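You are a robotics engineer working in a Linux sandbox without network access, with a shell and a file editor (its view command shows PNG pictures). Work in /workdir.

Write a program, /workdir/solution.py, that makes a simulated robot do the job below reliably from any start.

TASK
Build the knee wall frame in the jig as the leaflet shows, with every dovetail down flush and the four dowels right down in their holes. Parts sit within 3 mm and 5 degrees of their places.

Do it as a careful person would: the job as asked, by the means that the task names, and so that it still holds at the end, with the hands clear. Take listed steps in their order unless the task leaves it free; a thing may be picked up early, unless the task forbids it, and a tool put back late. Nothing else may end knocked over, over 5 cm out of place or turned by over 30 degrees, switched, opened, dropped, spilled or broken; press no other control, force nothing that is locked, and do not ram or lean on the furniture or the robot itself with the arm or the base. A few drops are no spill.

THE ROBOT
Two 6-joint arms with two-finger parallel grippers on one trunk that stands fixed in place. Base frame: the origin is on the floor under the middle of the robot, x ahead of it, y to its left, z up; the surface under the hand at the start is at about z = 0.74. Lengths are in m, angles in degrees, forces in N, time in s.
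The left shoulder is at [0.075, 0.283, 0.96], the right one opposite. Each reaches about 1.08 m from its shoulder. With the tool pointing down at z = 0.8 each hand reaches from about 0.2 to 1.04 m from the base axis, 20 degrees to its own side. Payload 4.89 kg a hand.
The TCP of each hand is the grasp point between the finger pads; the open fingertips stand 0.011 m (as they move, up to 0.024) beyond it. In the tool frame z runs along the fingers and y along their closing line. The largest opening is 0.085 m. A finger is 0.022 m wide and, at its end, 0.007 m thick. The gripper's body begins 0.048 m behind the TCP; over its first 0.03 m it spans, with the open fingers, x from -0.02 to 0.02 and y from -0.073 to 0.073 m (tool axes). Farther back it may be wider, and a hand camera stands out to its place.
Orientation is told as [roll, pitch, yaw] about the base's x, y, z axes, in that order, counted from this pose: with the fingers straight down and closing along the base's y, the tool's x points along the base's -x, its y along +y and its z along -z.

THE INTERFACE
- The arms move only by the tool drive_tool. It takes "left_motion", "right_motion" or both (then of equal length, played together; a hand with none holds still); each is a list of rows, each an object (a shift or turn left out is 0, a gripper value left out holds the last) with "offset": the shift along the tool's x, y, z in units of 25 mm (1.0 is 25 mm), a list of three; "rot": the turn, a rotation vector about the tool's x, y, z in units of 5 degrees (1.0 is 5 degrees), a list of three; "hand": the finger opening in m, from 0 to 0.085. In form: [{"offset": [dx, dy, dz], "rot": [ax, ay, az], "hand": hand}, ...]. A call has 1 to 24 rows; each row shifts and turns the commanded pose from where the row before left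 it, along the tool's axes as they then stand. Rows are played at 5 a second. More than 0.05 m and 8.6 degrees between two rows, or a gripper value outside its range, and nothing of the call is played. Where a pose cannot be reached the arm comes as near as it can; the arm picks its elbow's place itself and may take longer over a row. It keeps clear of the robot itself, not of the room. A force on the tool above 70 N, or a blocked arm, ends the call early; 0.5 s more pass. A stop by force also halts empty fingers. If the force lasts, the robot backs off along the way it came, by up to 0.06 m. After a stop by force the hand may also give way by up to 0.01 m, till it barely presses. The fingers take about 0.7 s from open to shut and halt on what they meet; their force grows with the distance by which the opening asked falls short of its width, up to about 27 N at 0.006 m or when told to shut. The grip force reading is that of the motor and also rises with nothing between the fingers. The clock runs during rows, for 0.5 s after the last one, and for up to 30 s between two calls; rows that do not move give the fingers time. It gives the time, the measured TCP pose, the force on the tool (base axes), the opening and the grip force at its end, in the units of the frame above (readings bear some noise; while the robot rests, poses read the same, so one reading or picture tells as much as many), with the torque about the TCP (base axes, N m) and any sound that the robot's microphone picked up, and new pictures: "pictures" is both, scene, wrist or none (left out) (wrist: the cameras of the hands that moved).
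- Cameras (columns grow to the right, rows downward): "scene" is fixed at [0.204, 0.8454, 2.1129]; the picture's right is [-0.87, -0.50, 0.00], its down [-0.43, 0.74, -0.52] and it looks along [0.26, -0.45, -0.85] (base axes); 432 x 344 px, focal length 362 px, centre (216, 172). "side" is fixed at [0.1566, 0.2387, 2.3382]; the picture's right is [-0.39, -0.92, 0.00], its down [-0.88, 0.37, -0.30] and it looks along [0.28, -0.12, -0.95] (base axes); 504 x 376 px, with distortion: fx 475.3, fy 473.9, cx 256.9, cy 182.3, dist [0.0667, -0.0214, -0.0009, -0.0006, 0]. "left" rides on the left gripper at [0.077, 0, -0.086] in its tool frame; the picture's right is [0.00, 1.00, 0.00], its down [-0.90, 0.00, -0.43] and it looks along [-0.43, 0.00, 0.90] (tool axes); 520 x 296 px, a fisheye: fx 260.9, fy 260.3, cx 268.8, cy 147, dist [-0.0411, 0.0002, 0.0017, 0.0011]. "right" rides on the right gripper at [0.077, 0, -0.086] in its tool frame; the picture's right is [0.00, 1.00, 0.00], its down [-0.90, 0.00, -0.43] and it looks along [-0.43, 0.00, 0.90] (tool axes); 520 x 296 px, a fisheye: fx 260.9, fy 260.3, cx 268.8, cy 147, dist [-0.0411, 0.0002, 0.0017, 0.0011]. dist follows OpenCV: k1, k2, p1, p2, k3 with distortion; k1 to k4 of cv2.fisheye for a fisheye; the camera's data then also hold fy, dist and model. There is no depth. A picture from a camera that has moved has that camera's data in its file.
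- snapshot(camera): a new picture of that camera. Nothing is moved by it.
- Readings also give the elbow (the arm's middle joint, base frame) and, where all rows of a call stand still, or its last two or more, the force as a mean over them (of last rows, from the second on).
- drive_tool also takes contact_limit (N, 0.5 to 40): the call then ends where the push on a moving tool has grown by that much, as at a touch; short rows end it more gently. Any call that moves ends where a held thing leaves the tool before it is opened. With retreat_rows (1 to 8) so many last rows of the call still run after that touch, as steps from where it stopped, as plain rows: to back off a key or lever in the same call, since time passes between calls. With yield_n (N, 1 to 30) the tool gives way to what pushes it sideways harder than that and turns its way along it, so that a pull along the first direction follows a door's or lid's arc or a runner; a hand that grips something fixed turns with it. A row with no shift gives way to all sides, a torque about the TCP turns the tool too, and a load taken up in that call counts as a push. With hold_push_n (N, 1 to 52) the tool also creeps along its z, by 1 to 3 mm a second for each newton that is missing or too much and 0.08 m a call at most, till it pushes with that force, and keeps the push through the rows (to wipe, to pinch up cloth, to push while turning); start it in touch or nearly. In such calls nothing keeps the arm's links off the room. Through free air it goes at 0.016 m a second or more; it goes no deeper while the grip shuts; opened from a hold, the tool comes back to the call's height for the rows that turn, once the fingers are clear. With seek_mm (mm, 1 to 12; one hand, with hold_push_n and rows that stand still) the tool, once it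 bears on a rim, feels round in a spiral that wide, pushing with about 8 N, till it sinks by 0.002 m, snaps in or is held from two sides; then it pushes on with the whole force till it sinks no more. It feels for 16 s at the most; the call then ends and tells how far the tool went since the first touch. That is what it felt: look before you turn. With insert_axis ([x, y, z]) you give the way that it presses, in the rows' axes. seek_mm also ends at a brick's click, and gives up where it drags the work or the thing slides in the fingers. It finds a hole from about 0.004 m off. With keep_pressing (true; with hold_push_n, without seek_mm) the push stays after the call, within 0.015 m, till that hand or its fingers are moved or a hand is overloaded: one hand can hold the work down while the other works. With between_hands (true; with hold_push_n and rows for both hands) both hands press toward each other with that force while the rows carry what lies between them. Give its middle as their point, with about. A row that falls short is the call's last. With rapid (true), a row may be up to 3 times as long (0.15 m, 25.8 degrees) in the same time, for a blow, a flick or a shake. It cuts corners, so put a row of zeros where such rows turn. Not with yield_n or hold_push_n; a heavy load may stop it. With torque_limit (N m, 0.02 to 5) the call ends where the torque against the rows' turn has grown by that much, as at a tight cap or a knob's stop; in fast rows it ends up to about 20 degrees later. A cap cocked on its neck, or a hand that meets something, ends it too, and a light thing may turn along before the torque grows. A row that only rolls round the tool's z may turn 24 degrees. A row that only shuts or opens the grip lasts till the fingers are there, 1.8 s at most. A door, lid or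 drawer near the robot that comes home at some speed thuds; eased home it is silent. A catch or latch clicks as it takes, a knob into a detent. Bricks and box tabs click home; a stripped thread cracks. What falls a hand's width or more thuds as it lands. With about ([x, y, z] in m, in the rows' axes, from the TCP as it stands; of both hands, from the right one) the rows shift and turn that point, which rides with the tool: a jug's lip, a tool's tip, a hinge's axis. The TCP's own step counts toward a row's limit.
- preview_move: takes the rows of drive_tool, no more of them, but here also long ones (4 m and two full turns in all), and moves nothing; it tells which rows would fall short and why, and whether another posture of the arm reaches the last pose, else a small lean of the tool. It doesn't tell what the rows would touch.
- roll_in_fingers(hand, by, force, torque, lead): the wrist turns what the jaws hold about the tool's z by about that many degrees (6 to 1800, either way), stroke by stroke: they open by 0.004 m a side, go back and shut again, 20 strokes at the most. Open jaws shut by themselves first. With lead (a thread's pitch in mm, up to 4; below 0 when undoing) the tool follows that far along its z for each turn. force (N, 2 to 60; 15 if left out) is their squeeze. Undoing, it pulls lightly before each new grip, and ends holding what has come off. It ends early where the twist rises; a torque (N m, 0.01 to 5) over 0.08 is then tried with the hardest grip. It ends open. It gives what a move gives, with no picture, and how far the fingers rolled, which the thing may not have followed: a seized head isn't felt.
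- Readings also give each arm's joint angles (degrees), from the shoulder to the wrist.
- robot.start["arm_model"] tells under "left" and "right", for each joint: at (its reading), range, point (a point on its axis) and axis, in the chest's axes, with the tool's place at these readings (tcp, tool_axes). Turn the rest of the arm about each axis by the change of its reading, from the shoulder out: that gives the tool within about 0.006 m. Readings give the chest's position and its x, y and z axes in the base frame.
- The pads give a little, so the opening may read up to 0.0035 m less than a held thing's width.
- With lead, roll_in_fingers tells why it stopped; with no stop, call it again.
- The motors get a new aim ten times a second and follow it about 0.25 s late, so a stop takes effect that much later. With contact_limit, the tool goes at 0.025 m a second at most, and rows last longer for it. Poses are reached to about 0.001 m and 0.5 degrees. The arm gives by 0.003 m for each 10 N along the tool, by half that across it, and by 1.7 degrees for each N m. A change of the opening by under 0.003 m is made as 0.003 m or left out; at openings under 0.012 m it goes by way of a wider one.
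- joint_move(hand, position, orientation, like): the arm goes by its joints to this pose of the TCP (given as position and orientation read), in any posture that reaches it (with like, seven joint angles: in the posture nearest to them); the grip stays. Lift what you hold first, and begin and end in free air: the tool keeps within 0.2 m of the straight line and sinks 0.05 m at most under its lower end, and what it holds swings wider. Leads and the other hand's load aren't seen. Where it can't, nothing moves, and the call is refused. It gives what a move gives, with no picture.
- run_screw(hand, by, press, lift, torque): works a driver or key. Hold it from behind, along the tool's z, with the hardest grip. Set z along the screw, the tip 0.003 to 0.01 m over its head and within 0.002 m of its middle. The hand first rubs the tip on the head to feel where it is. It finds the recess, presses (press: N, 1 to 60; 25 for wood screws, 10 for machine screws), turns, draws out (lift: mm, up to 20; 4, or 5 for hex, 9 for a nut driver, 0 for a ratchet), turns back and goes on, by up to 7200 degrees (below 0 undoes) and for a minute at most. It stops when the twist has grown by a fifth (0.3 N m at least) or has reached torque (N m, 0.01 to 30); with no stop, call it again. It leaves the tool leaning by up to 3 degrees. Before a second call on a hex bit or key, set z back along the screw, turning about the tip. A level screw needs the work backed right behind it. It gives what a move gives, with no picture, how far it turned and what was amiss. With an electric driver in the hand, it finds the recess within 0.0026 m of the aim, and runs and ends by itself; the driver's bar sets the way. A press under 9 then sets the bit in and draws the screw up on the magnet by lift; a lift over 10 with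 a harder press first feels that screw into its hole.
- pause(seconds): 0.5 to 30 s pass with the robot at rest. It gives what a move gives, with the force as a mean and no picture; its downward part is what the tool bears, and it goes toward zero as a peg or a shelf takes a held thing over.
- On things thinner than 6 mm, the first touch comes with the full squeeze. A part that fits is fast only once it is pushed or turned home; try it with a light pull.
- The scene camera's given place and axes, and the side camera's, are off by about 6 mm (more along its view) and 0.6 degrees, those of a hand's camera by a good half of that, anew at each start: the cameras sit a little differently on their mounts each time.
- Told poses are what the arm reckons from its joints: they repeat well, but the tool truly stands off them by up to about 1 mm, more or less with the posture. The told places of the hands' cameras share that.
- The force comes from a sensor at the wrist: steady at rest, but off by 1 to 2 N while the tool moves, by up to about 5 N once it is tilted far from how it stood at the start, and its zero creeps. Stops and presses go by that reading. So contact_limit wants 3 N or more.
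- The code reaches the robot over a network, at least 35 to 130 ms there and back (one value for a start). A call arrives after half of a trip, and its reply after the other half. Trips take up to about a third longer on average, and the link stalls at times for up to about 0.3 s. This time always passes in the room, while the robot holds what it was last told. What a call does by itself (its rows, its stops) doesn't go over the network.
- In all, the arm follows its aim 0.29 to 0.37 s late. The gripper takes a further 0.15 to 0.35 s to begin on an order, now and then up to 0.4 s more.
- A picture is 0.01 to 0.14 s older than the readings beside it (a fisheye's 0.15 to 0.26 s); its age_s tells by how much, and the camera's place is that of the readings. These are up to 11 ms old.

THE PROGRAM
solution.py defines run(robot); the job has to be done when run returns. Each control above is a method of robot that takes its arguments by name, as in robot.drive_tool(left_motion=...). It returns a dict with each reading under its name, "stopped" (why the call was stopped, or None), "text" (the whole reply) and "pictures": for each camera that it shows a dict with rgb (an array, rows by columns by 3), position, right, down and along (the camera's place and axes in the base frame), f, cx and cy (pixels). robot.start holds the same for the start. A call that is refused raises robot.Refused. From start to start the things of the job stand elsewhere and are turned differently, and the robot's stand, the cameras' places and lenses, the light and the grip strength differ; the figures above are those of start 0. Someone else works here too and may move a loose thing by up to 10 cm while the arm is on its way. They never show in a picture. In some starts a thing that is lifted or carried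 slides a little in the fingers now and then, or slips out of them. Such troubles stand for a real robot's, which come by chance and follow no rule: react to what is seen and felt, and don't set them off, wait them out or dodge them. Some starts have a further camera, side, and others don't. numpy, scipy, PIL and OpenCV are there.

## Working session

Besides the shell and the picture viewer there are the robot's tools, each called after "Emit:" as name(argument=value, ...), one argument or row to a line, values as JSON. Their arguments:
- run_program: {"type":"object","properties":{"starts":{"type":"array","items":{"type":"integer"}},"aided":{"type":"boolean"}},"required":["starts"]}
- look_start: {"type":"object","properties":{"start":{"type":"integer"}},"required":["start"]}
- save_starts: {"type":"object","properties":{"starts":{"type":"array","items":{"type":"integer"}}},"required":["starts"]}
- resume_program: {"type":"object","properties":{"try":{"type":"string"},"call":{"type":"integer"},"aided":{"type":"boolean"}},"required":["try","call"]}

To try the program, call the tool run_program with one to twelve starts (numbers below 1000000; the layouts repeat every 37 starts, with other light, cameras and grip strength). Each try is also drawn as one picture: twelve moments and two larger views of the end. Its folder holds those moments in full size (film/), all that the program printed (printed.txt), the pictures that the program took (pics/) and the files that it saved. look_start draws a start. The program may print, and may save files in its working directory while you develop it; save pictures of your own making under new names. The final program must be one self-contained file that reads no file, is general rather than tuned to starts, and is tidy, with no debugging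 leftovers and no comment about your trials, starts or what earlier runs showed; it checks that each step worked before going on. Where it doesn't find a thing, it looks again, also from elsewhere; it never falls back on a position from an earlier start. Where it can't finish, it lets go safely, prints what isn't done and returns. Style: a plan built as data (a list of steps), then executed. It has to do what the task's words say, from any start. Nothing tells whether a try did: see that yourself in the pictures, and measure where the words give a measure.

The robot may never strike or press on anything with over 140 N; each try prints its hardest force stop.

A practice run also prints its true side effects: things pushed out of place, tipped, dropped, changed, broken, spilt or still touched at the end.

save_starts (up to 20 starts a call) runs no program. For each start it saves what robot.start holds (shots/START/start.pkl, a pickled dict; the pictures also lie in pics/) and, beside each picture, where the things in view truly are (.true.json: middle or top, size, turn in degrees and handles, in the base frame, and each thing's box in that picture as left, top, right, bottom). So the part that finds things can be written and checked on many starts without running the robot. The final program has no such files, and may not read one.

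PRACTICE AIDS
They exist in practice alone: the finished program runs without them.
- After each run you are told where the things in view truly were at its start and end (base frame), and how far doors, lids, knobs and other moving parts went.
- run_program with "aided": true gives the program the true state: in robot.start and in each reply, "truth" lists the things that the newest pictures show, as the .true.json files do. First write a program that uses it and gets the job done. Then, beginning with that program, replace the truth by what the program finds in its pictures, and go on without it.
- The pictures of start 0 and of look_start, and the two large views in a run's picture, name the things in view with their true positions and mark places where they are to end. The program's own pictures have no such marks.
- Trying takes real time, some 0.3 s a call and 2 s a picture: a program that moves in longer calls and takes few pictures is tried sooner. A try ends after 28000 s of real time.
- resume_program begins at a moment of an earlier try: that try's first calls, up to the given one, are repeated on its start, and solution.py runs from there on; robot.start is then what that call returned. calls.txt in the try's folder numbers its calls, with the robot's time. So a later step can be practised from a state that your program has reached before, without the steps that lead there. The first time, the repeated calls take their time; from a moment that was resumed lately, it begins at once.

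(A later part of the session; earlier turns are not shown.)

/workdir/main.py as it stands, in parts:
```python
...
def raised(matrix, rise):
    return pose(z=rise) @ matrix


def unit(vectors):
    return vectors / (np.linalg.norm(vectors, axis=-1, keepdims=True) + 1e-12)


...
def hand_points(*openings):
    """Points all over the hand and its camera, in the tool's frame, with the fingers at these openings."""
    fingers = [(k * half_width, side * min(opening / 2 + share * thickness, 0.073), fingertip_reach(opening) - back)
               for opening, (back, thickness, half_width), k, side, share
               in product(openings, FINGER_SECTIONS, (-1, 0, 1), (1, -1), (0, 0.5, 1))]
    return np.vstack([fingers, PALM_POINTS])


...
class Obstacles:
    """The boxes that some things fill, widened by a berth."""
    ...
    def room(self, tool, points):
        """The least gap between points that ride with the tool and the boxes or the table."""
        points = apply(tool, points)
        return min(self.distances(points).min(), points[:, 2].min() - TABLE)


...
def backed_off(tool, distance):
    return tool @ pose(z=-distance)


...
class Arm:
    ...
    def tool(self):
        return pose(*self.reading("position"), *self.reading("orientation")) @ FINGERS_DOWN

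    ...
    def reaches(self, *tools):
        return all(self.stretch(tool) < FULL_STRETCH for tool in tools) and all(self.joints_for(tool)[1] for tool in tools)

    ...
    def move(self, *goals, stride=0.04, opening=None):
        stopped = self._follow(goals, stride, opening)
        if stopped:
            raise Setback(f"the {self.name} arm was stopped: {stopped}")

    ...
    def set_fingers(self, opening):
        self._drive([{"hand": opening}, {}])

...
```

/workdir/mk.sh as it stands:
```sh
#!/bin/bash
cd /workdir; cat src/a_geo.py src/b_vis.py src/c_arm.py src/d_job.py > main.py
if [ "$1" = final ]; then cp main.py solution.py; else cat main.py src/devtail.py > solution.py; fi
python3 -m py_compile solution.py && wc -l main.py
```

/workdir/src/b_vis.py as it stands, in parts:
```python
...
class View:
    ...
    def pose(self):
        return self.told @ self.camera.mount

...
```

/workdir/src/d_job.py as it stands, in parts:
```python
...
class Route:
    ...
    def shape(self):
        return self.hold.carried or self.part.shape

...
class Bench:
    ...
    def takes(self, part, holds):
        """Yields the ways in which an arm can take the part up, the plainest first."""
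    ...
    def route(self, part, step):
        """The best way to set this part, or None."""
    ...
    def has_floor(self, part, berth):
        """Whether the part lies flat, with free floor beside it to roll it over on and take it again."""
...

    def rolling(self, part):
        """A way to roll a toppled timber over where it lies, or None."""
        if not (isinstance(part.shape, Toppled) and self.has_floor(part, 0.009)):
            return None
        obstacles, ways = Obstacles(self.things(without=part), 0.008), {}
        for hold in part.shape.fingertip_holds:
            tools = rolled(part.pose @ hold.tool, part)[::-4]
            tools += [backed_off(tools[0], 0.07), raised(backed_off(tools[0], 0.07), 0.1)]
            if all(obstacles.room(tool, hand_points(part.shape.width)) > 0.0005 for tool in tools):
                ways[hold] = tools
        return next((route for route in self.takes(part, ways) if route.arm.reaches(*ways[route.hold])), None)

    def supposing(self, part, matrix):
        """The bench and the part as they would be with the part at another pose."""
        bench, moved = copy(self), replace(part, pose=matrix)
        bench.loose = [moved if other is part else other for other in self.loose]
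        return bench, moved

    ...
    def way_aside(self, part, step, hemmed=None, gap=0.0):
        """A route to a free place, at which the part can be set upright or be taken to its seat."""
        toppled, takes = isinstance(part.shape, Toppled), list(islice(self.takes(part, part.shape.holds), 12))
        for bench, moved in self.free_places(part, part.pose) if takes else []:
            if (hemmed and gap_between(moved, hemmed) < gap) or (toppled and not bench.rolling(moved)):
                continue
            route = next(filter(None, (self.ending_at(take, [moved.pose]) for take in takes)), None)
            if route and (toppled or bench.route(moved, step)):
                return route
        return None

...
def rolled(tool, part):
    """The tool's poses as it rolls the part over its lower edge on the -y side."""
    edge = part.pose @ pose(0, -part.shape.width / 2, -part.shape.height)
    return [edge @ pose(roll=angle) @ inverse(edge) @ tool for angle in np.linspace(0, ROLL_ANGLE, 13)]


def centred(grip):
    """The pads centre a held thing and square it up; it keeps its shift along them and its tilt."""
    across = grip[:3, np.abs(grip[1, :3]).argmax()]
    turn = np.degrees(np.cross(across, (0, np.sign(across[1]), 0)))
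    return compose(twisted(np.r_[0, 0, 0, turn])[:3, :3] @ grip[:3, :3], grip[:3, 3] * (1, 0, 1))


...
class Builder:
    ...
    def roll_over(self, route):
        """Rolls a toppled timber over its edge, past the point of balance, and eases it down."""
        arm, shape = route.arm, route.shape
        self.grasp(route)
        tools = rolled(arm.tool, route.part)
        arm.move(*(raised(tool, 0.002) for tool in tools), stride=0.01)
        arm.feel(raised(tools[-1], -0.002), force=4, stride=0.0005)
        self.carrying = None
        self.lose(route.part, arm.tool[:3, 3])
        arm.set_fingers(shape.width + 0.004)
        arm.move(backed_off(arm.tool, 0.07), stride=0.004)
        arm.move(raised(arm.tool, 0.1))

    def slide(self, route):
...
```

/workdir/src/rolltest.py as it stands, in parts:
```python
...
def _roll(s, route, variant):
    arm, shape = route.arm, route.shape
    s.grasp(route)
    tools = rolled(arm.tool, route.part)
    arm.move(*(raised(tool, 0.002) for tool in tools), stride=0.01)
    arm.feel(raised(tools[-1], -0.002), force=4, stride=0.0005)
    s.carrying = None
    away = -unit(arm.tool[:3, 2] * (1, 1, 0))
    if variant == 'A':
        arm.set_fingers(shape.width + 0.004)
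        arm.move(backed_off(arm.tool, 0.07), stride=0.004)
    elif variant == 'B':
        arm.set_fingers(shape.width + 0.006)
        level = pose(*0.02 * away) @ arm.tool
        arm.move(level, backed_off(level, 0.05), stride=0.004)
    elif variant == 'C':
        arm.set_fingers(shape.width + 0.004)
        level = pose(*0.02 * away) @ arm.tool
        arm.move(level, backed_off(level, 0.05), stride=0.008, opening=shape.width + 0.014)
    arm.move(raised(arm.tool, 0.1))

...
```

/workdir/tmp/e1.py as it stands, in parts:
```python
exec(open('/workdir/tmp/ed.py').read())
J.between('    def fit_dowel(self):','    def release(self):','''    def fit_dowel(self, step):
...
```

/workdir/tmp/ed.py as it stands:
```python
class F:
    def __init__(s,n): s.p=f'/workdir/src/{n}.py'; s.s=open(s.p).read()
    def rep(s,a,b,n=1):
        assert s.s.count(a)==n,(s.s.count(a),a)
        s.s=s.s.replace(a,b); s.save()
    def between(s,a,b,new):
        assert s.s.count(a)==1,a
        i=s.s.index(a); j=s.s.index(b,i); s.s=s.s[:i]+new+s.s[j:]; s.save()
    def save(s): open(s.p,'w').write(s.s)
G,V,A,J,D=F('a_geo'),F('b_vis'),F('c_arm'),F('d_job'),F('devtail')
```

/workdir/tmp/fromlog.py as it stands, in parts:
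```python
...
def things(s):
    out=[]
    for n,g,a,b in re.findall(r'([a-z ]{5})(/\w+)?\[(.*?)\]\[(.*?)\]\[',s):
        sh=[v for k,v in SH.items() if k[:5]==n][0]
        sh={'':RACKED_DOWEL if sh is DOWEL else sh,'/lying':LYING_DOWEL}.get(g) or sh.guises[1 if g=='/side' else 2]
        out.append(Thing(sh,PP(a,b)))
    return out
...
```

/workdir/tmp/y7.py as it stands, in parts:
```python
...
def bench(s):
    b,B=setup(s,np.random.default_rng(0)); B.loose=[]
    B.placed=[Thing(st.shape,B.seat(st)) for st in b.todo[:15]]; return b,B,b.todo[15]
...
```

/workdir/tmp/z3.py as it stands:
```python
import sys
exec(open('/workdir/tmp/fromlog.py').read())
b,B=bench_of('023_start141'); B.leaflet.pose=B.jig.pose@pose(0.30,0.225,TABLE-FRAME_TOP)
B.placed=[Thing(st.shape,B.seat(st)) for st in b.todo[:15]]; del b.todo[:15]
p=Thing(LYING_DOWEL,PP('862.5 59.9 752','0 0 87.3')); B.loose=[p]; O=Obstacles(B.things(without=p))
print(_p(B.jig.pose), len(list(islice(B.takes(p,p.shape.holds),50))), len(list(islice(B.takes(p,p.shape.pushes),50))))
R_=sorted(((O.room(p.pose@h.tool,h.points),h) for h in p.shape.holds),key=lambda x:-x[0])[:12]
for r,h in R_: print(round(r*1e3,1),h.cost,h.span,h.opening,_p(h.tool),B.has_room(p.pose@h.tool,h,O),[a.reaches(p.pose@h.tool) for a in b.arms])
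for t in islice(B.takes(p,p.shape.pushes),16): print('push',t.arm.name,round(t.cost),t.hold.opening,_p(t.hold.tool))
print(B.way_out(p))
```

```bash
cd /workdir; for s in 143 144 145 146; do echo == $s; awk '/ROLL/{printf "%s ", $0; r=1; n=0} r&&/ pic /{n++; if(n==2){print $0; r=0}} /!!/{print}' runs/024_start$s/log.txt | cut -c1-200; done
```

```text
== 143
   ROLL A #108 pic left [('dovet', [0.69, 0.746, 0.771], 15.0, 0)]
   ROLL B #140 pic left [('dovet', [0.684, 0.753, 0.771], 16.0, 0)]
   ROLL C #171 pic left [('dovet', [0.689, 0.752, 0.771], 14.0, 0)]
   ROLL A #201 pic left [('dovet', [0.687, 0.75, 0.771], 13.0, 0)]
   ROLL B #233 pic left [('dovet', [0.684, 0.755, 0.771], 17.0, 0)]
   ROLL C #263 pic left [('dovet', [0.687, 0.755, 0.771], 14.0, 0)]
   ROLL A 
== 144
   ROLL A #91 pic left [('jack ', [0.757, 0.396, 0.759], -15.0, 90)]
   ROLL B #104 pic left [('jack ', [0.77, 0.446, 0.771], -15.0, 0)]
   ROLL C #136 pic left [('jack ', [0.765, 0.429, 0.771], -15.0, 0)]
   ROLL A #167 pic left [('jack ', [0.766, 0.432, 0.771], -17.0, 0)]
   ROLL B #197 pic left [('jack ', [0.767, 0.433, 0.771], -16.0, 0)]
   ROLL C #227 pic left [('jack ', [0.764, 0.431, 0.771], -14.0, 0)]
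   ROLL A #259 pic left [('dovet', [0.698, 0.578, 0.771], -178.0, 0)]
   ROLL B #292 pic left [('dovet', [0.706, 0.578, 0.771], 178.0, 0)]
== 145
   ROLL A #116 pic left [('hatch', [0.427, 0.58, 0.772], -179.0, 0)]
   ROLL B #146 pic left [('hatch', [0.425, 0.581, 0.772], 179.0, 0)]
   ROLL B !! jack/the jack stud is not in the fingers nogg/no roll hatc/A/up/-50 hatc/B/up/-52 hatc/no roll end /topple failed/0 end /the fingers met something on the way to the end stud
!! 
!! 
== 146
   ROLL A #83 pic left [('dovet', [0.456, 0.663, 0.771], -18.0, 0)]
   ROLL A #130 pic left [('hatch', [0.481, 0.651, 0.772], -6.0, 0)]
   ROLL B #160 pic left [('hatch', [0.481, 0.654, 0.772], -6.0, 0)]
   ROLL C #190 pic left [('hatch', [0.48, 0.65, 0.772], -6.0, 0)]
   ROLL A #220 pic left [('hatch', [0.48, 0.651, 0.772], -5.0, 0)]
   ROLL B #252 pic left [('hatch', [0.48, 0.651, 0.772], -6.0, 0)]
   ROLL C #282 pic left [('hatch', [0.483, 0.651, 0.772], -7.0, 0)]
!! jack/the fingers met something on the way to the jack stud nogg/topple failed/46 nogg/the nogging is no longer where it was hatc/A/up/-52 hatc/B/up/-52 hatc/C/up/-49 hatc/A/up/-52 hatc/B/up/-52
!! hatc/C/up/-50 end /no roll
!! 
```

```bash
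cd /workdir; sed -n '/^#5[0-9] /,/^#84 /p' runs/024_start145/log.txt | cut -c1-200 | tail -32; echo; sed -n '/^#70 /,/^#84 /p' runs/024_start146/log.txt | cut -c1-200
```

```text
   calib [574.9 -49.6 815.0][-0.0 -0.0 0.0] [0.91 0.89] ['[2.34 0.55 -5.82 0.18 -0.08 0.16]', '[1.40 -0.45 5.41 -0.02 0.04 0.15]']
   stock wall [558.0 262.7 803.0][0.0 0.0 176.5][0.97 0.97]; wall [587.5 -352.7 803.0][-0.0 -0.0 -3.3][0.98 1.00]; jamb [491.9 336.5 803.0][-0.0 -0.0 -0.3][1.00 0.99]; end s[501.2 404.7 803.0][0.0 0.0
   route jack  left cost 60 open 0.043 grip [0.0 0.0 0.0][180.0 0.0 -0.0] grasp [713.6 404.4 803.0][0.0 -0.0 -88.5] seat [750.0 456.4 803.0][0.0 0.0 180.0]
#59 l t138 n3 [754.2 123.8 930.4] [-0.2 5.1 89.8] F[-0.2 -0.4 -0.4] T[0.04 -0.03 0.00] g85.3  
#60 l t144 n24 [713.9 404.2 942.7] [-0.1 0.0 -88.3] F[-0.3 -0.5 0.3] T[0.06 -0.04 0.00] g42.9  
#61 l t145 n1 [714.0 404.4 942.5] [-0.1 0.0 -88.3] F[-0.2 -0.7 0.1] T[0.10 -0.04 0.01] g42.9  
#62 pic left [('jack ', [0.714, 0.404, 0.771], 91.0, 0)]
   fit  jack stud moved [0.41 -0.21 0.00 0.00 -0.00 -0.07] sup [1.00 0.99] [713.8 404.8 803.0][-0.0 0.0 91.4] 
#63 l t148 n6 [713.5 404.9 847.6] [0.0 0.0 -88.8] F[-0.4 -0.3 0.8] T[0.04 -0.04 0.02] g42.9  
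#64 l t151 n10 [714.4 404.5 803.3] [0.0 0.0 -88.8] F[-0.2 0.1 0.6] T[-0.01 -0.02 0.01] g42.9 {'contact_limit': 8} 
#65 l t153 n2 [714.4 404.5 803.3] [0.0 0.0 -88.8] F[-0.3 -0.2 0.5] T[0.01 -0.04 0.01] g0.0  
#66 l t155 n2 [714.4 404.5 803.3] [0.0 0.0 -88.8] F[-0.4 -0.1 0.8] T[0.02 -0.05 0.01] g43.7  
#67 l t157 n9 [713.9 404.6 942.5] [0.0 0.0 -88.8] F[-0.2 -0.4 -0.2] T[0.05 -0.02 0.00] g43.7  
   route noggi left cost 18 open 0.049 grip [-0.0 0.0 -12.0][180.0 0.0 180.0] grasp [658.8 528.8 791.0][-0.0 -0.0 81.8] seat [650.0 579.4 803.0][0.0 0.0 -0.0]
#68 l t163 n24 [658.4 528.6 930.9] [-0.2 0.0 82.1] F[0.0 -0.6 0.3] T[0.07 0.01 0.00] g49.7  
#69 pic left [('dovet', [0.659, 0.528, 0.771], 82.0, 0)]
   fit  nogging moved [0.15 0.25 0.00 0.00 -0.00 -0.06] sup [1.00 0.99] [658.6 528.9 803.0][-0.0 -0.0 81.7] 
#70 l t166 n6 [658.5 528.8 836.4] [0.0 0.1 82.0] F[-0.2 -0.1 0.5] T[-0.01 -0.01 0.02] g49.7  
#71 l t169 n11 [658.2 528.8 791.5] [0.1 0.1 81.5] F[-0.3 -0.1 0.8] T[0.01 -0.04 0.02] g49.7 {'contact_limit': 8} 
#72 l t171 n2 [658.3 528.7 791.6] [0.1 0.2 81.5] F[0.1 -0.3 0.9] T[0.02 0.03 0.02] g38.0  
#73 l t173 n5 [658.3 529.0 821.1] [0.0 0.1 81.5] F[0.1 -0.2 -0.6] T[0.03 0.02 -0.01] g38.0  
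#74 l t174 n5 [658.3 528.8 888.3] [0.0 0.1 81.5] F[-0.3 0.3 -1.2] T[-0.05 -0.01 0.00] g38.0  
#75 l t178 n12 [650.0 579.2 888.4] [0.4 0.6 0.1] F[0.0 -0.7 -1.0] T[0.08 0.01 0.01] g38.0  
#76 l t179 n3 [649.9 578.9 864.6] [-0.2 -0.1 0.1] F[-0.3 -0.2 -0.3] T[0.01 -0.03 0.01] g38.0  
#77 l t180 n2 [649.2 579.6 862.9] [0.1 0.3 -0.4] F[-0.5 -0.3 -0.1] T[0.03 -0.05 0.01] g38.0  
#78 l t182 n2 [650.3 579.8 863.6] [0.1 0.3 0.1] F[-0.5 -0.2 -0.5] T[0.01 -0.06 0.00] g38.0  
#79 l t187 n24 [650.0 579.5 794.2] [0.1 0.3 0.1] F[-0.2 -0.1 -0.3] T[-0.01 -0.01 0.02] g38.0 {'contact_limit': 11} 
#80 l t189 n3 [650.0 579.6 791.6] [0.1 0.2 0.1] F[-1.5 -1.1 7.0] T[0.06 -0.01 0.00] g38.0 {'contact_limit': 11} 
#81 l t192 n11 [650.0 535.3 789.3] [46.7 0.0 0.3] F[-0.9 2.1 -0.7] T[-0.25 -0.06 -0.09] g38.0  
#82 l t193 n2 [650.0 535.5 789.2] [46.7 0.0 0.3] F[-0.9 1.9 0.2] T[-0.24 -0.07 -0.11] g49.9  
#83 l t196 n10 [650.1 477.6 844.3] [46.7 0.0 0.2] F[-0.6 2.4 0.3] T[-0.27 -0.02 -0.07] g49.9  
#84 l t198 n5 [650.8 440.7 929.6] [46.6 0.0 0.3] F[-0.9 1.6 -0.4] T[-0.13 -0.07 -0.11] g49.9  

#70 l t165 n3 [786.8 621.8 791.4] [0.0 0.0 14.9] F[-1.6 0.3 6.2] T[-0.15 0.02 0.00] g38.0 {'contact_limit': 11} 
#71 l t168 n11 [797.9 579.4 789.6] [46.6 0.2 15.0] F[-1.2 0.5 1.6] T[-0.18 -0.14 -0.08] g38.0  
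#72 l t169 n2 [798.4 578.9 789.4] [46.8 0.0 15.0] F[-0.8 -0.4 1.6] T[-0.11 -0.12 -0.07] g50.0  
#73 l t172 n9 [813.6 523.5 843.6] [47.0 0.0 15.0] F[-1.4 -0.1 1.4] T[-0.07 -0.11 -0.14] g50.0  
#74 l t174 n5 [823.3 488.4 930.1] [46.9 0.0 15.0] F[-0.8 0.2 1.1] T[-0.10 -0.09 -0.07] g50.0  
#75 l t179 n22 [760.3 572.3 980.4] [0.1 0.1 0.0] F[-1.2 0.6 0.1] T[-0.10 -0.17 0.00] g84.8  
#76 pic left [('jack ', [0.798, 0.577, 0.759], -165.0, 90)]
   ROLL A
   route jack /side left cost 16 open 0.071 grip [0.0 0.0 7.1][180.0 0.0 -0.0] grasp [798.0 577.0 785.1][0.0 0.0 15.0] seat 
#77 l t182 n4 [797.8 576.9 924.5] [-0.1 -0.1 15.2] F[-0.8 0.5 0.9] T[-0.07 -0.10 0.02] g70.7  
#78 pic left [('jack ', [0.798, 0.577, 0.759], -165.0, 90)]
   fit  jack stud moved [-0.74 -1.18 -0.00 -0.00 -0.00 -0.59] sup [1.00 0.86] [798.4 578.3 778.0][-0.0 -0.0 -165.6] 
#79 l t185 n6 [798.3 577.9 830.5] [-0.1 0.1 14.2] F[-0.3 0.2 0.5] T[-0.02 -0.04 0.01] g70.7  
#80 l t188 n11 [798.4 578.1 793.3] [0.4 0.1 14.6] F[-0.5 -0.7 2.2] T[0.00 -0.06 0.01] g71.2 {'contact_limit': 8} stopped in row 11 (left hand): the force on the tool changed by as much as was asked; t
   route noggi left cost 15 open 0.049 grip [-0.0 0.0 -12.0][180.0 0.0 -0.0] grasp [456.6 662.9 791.0][0.0 -0.0 -18.0] seat [675.0 673.5 803.0][0.0 0.0 180.0]
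#81 l t191 n6 [798.4 578.3 929.2] [0.2 0.0 14.6] F[-0.7 0.5 0.1] T[-0.06 -0.09 -0.01] g70.7  
#82 l t194 n10 [456.3 662.7 931.6] [-0.1 0.2 -18.1] F[-0.6 0.5 -0.1] T[-0.05 -0.09 0.01] g49.3  
#83 pic left [('dovet', [0.456, 0.663, 0.771], -18.0, 0)]
   fit  nogging moved [0.25 -0.76 0.00 0.00 -0.00 -0.26] sup [1.00 0.99] [456.6 663.7 803.0][-0.0 0.0 161.7] 
#84 l t197 n6 [456.8 664.1 836.3] [-0.2 -0.2 -18.1] F[-0.3 0.0 0.4] T[0.00 -0.03 0.02] g48.8  
```

```bash
cd /workdir; cat > tmp/e2.py <<'E'
exec(open('/workdir/tmp/ed.py').read())
J.between('    def rolling(self, part):','    def supposing','''    def rolling(self, part, berth=0.006):
        """A way to roll a toppled timber over where it lies, or None."""
        if not (isinstance(part.shape, Toppled) and self.has_floor(part, berth)):
            return None
        obstacles, ways = Obstacles(self.things(without=part), berth), {}
        for hold in part.shape.fingertip_holds:
            tools = rolled(part.pose @ hold.tool, part)[::-4]
            tools += withdrawn(tools[0])
            if all(obstacles.room(tool, hand_points(part.shape.width)) > 0.0005 for tool in tools):
                ways[hold] = tools
        return next((route for route in self.takes(part, ways) if route.arm.reaches(*ways[route.hold])), None)

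''')
J.rep('not bench.rolling(moved))','not bench.rolling(moved, 0.01))')
J.rep('''def centred(grip):''','''def withdrawn(tool):
    """The tool's poses after a roll. Drawn off level at first, the upper finger tips the part on."""
    level = pose(*-0.02 * unit(tool[:3, 2] * (1, 1, 0))) @ tool
    return [level, backed_off(level, 0.05), raised(backed_off(level, 0.05), 0.1)]


def centred(grip):''')
J.rep('''        arm.set_fingers(shape.width + 0.004)
        arm.move(backed_off(arm.tool, 0.07), stride=0.004)
        arm.move(raised(arm.tool, 0.1))
''','''        arm.set_fingers(shape.width + 0.006)
        level, clear, above = withdrawn(arm.tool)
        arm.move(level, clear, stride=0.004)
        arm.move(above)
''')
E
python3 tmp/e2.py; ./mk.sh; cat tmp/fromlog.py | head -30; cat tmp/cover.py; cd tmp; time python3 z3.py
```

```text
2026 main.py
# bench from a run's log: RUN [line]
import re
_argv=sys.argv if 'sys' in globals() else __import__('sys').argv
import sys; sys.argv=['x','none']; exec(open('/workdir/tmp/cover.py').read()); sys.argv=_argv
def PP(a,b): return pose(*[float(x)/1e3 for x in a.split()],*[float(x) for x in b.split()])
def things(s):
    out=[]
    for n,g,a,b in re.findall(r'([a-z ]{5})(/\w+)?\[(.*?)\]\[(.*?)\]\[',s):
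        sh=[v for k,v in SH.items() if k[:5]==n][0]
        sh={'':RACKED_DOWEL if sh is DOWEL else sh,'/lying':LYING_DOWEL}.get(g) or sh.guises[1 if g=='/side' else 2]
        out.append(Thing(sh,PP(a,b)))
    return out
def bench_of(run):
    t=open(f'/workdir/runs/{run}/log.txt').read(); r=R(); r.start=pickle.load(open(f'/workdir/runs/{run}/rec.pkl','rb'))[0]
    b=Builder(r,build_plan()); B=b.bench
    B.jig=Thing(JIG,PP(*re.findall(r'calib \[(.*?)\]\[(.*?)\]',t)[-1])); B.loose=things(re.search(r'   stock (.*)',t)[1])
    B.leaflet=Thing(LEAFLET,B.jig.pose@pose(0.30,0.22,TABLE-FRAME_TOP))
    covered=np.vstack([apply(B.jig.pose,JIG.points),apply(B.leaflet.pose,2*LEAFLET.slope)[None]]+[footprint(p) for p in B.loose]); B.bounds=covered[:,:2].min(axis=0),covered[:,:2].max(axis=0)
    return b,B
# planner coverage over modelled drops: FILE [all|timber|dowel|i,j,k] 
__name__='x'; exec(open('/workdir/tmp/t3.py').read())
SH={s.name:s for s in (PLATE, END_STUD, JAMB_STUD, HATCH_RAIL, NOGGING, JACK_STUD, DOWEL)}
def _p(m): return ' '.join(f'{x:.0f}' for x in np.r_[m[:3,3]*1e3,Rotation.from_matrix(m[:3,:3]).as_euler('xyz',degrees=True)])
def flat(t):
    lv=level_under(t,0.002)
    return t if lv is None else Thing(t.shape,pose(*t.pose[:2,3],lv+t.shape.height,yaw=heading(t.pose)))
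def guise(sh,m):
    if sh is DOWEL:
        if abs(m[2,2])>0.9:
            if m[2,2]<0: m=m@pose(z=-0.065,roll=180)
            return Thing(RACKED_DOWEL if abs(m[2,3]-0.81)<1e-4 else DOWEL,pose(*m[:3,3]) if m[2,2]>0.999 else m)
        x,y,z=m[:3,2]*np.sign(m[2,2]+1e-9)
        return flat(Thing(LYING_DOWEL,pose(*apply(m,(0,0,-0.0325)),pitch=-np.degrees(np.arcsin(z)),yaw=np.degrees(np.arctan2(y,x)))@pose(z=DOWEL_RADIUS)))
    up=m[2,:3]; k=np.abs(up).argmax()
    if k==0 and sh.body<0.1: return Thing(sh.solid,m)
    if abs(up[2])>=abs(up[1]): return flat(Thing(sh,m) if up[2]>0 else Thing(sh.guises[2],m@pose(z=-HEIGHT,roll=180)))
    if up[1]<0: m=m@pose(yaw=180)
    return flat(Thing(sh.on_side,m@pose(0,WIDTH/2,-HEIGHT/2,yaw=0)@compose(np.array([[-1,0,0],[0,0,1],[0,1,0]]).T,(0,0,0))))
def to_timber(t,rng):
    sh=t.shape.kind
    if t.shape is sh.on_side: m=t.pose@inverse(pose(0,WIDTH/2,-HEIGHT/2)@compose(np.array([[-1,0,0],[0,0,1],[0,1,0]]).T,(0,0,0)))
    elif isinstance(t.shape,Toppled): m=t.pose@inverse(pose(z=-HEIGHT,roll=180))
    else: m=t.pose
    return m
def tag(t): return t.shape.name[:5]+('/side' if isinstance(t.shape,Toppled) and t.shape.width>0.05 else '/down' if isinstance(t.shape,Toppled) else '/end' if isinstance(t.shape,Solid) else '/lying' if t.shape is LYING_DOWEL else '')
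def load(c):
    b,B=setup(c['s'],np.random.default_rng(0)); B.leaflet.pose=c['leaflet']; orig=[t.pose[:3,3] for t in B.loose]
    B.placed=[Thing(st.shape,B.seat(st)) for st in b.todo[:c['k']]]; del b.todo[:c['k']]
    B.loose=[guise(SH[n],m) for n,m in c['loose']]
    return b,B,[t for i,t in enumerate(B.loose) if i==0 or is_astray(t) or min(np.linalg.norm(t.pose[:3,3]-o) for o in orig)>0.004]
def play(c):
    b,B,hot=load(c); out=[]; first=tag(hot[0])+' '+_p(inverse(B.jig.pose)@hot[0].pose)
    if any(t.pose[2,3]<0.7 for t in hot): return first,['FLOOR'],None
    while any(t in B.loose for t in hot):
        st=b.todo[0]; done=None
        if not any(t.shape.kind is st.shape or is_astray(t) for t in hot if t in B.loose): done=[t for t in B.loose if t.shape.kind is st.shape][0]
        for _ in range(0 if done else 10):
            parts=[t for t in B.loose if t.shape.kind is st.shape]
            stray=max(filter(is_astray,B.loose),key=lambda t:t.pose[2,3],default=None)
            if not(stray and stray.shape is not st.shape) and (r:=b.choose(st,[stray] if stray else parts)): done=r.part; break
            part=stray or parts[0]; rem=b.remedy(part)
            if not rem and not B.may_wedge: B.may_wedge=True; out.append('W'); continue
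            B.may_wedge=False
            if not rem: return first,out+['FAIL '+tag(part)+' '+_p(inverse(B.jig.pose)@part.pose)],(b,B,part)
            act,r=rem; name=act.__name__[:5]; t=r.part
            if name=='roll_':
                edge=t.pose@pose(0,-t.shape.width/2,-t.shape.height); n=guise(t.shape.kind,edge@pose(roll=90)@inverse(edge)@to_timber(t,None))
            else: n=flat(Thing(r.shape.kind if isinstance(r.shape,Solid) else r.shape,r.seat))
            t.shape,t.pose=n.shape,n.pose; out.append(name+('*' if t is not part else '')); hot.append(t)
        if not done: return first,out+['FAIL loop'],None
        B.may_wedge=False
        B.loose.remove(done); B.placed.append(Thing(st.shape,B.seat(st))); b.todo.pop(0)
    return first,out,None
if sys.argv[1]!='none':
  C=pickle.load(open(f'/workdir/tmp/drops_{sys.argv[1]}.pkl','rb')); sel=sys.argv[2]
  idx=[int(x) for x in sel.split(',')] if sel[0].isdigit() else [i for i,c in enumerate(C) if sel=='all' or (c['k']>=12)==(sel=='dowel')]
  for i in idx[::int(sys.argv[3]) if len(sys.argv)>3 else 1]:
    t0=time.time(); first,out,_=play(C[i]); print(i,f"s{C[i]['s']} k{C[i]['k']}",first,'|',*out,f'| {time.time()-t0:.0f}s',flush=True)
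625 50 815 0 0 0 0 25
-0.7 76.5 0.065 0.07200000000000001 -0 -4 10 180 -15 -90 False [True, True]
-0.8 69.0 0.065 0.07200000000000001 -0 -8 8 180 0 90 False [False, True]
-0.8 69.0 0.065 0.07200000000000001 -0 -8 8 180 0 90 False [False, True]
-1.4 31.000000000000004 0.065 0.081 -0 -4 8 180 0 90 False [False, True]
-1.4 31.000000000000004 0.065 0.081 -0 -4 8 180 0 90 False [False, True]
-1.5 61.0 0.065 0.07200000000000001 -0 -4 8 180 0 90 False [False, True]
-1.5 61.0 0.065 0.07200000000000001 -0 -4 8 180 0 90 False [False, True]
-2.5 46.5 0.065 0.081 -0 -4 10 180 -15 -90 False [True, True]
-2.6 38.5 0.065 0.081 -0 -0 9 180 -15 -90 False [True, True]
-2.6 68.5 0.065 0.07200000000000001 -0 -0 9 180 -15 -90 False [True, True]
-2.8 118.6 0.012 0.06910511776651529 16 -7 15 180 0 120 False [False, True]
-3.2 88.6 0.012 0.07810511776651528 16 -7 15 180 0 120 False [False, True]
push left 12 0 48 -2 13 -180 0 90
push left 17 0 48 -5 13 -180 0 90
push left 20 0 48 -2 17 -180 0 90
push left 25 0 48 -5 17 -180 0 90
push left 28 0 48 -5 17 180 0 180
push left 28 0 48 -5 17 180 0 0
push left 28 0 48 -3 17 180 6 90
push left 29 0.085 96 -2 -0 -180 0 90
push left 30 0 56 -2 16 -160 0 90
push left 30 0 48 -0 16 -180 12 90
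push left 34 0.085 96 -5 -0 -180 0 90
push left 35 0 48 -0 16 180 -12 -90
push left 35 0 56 -5 16 -160 0 90
push left 37 0.085 92 -2 12 165 0 90
push left 37 0.085 96 -2 4 -180 0 90
push left 41 0.085 96 -4 4 180 -6 90
None
real	0m13.948s
user	0m13.933s
sys	0m0.104s
```

```bash
cd /workdir/tmp; (timeout 2400 python3 cover.py 0 dowel > cov0.txt 2>&1 &) ; (timeout 2400 python3 cover.py 1 dowel > cov1.txt 2>&1 &); cd ..; ./mk.sh; tail -3 solution.py
```

```text
2026 main.py
        open('log.txt', 'w').write('\n'.join(_LOG) + '\n')
        st = dict(robot.start); st['pictures'] = {}
        _pk.dump((st, _REC), open('rec.pkl', 'wb'))
```

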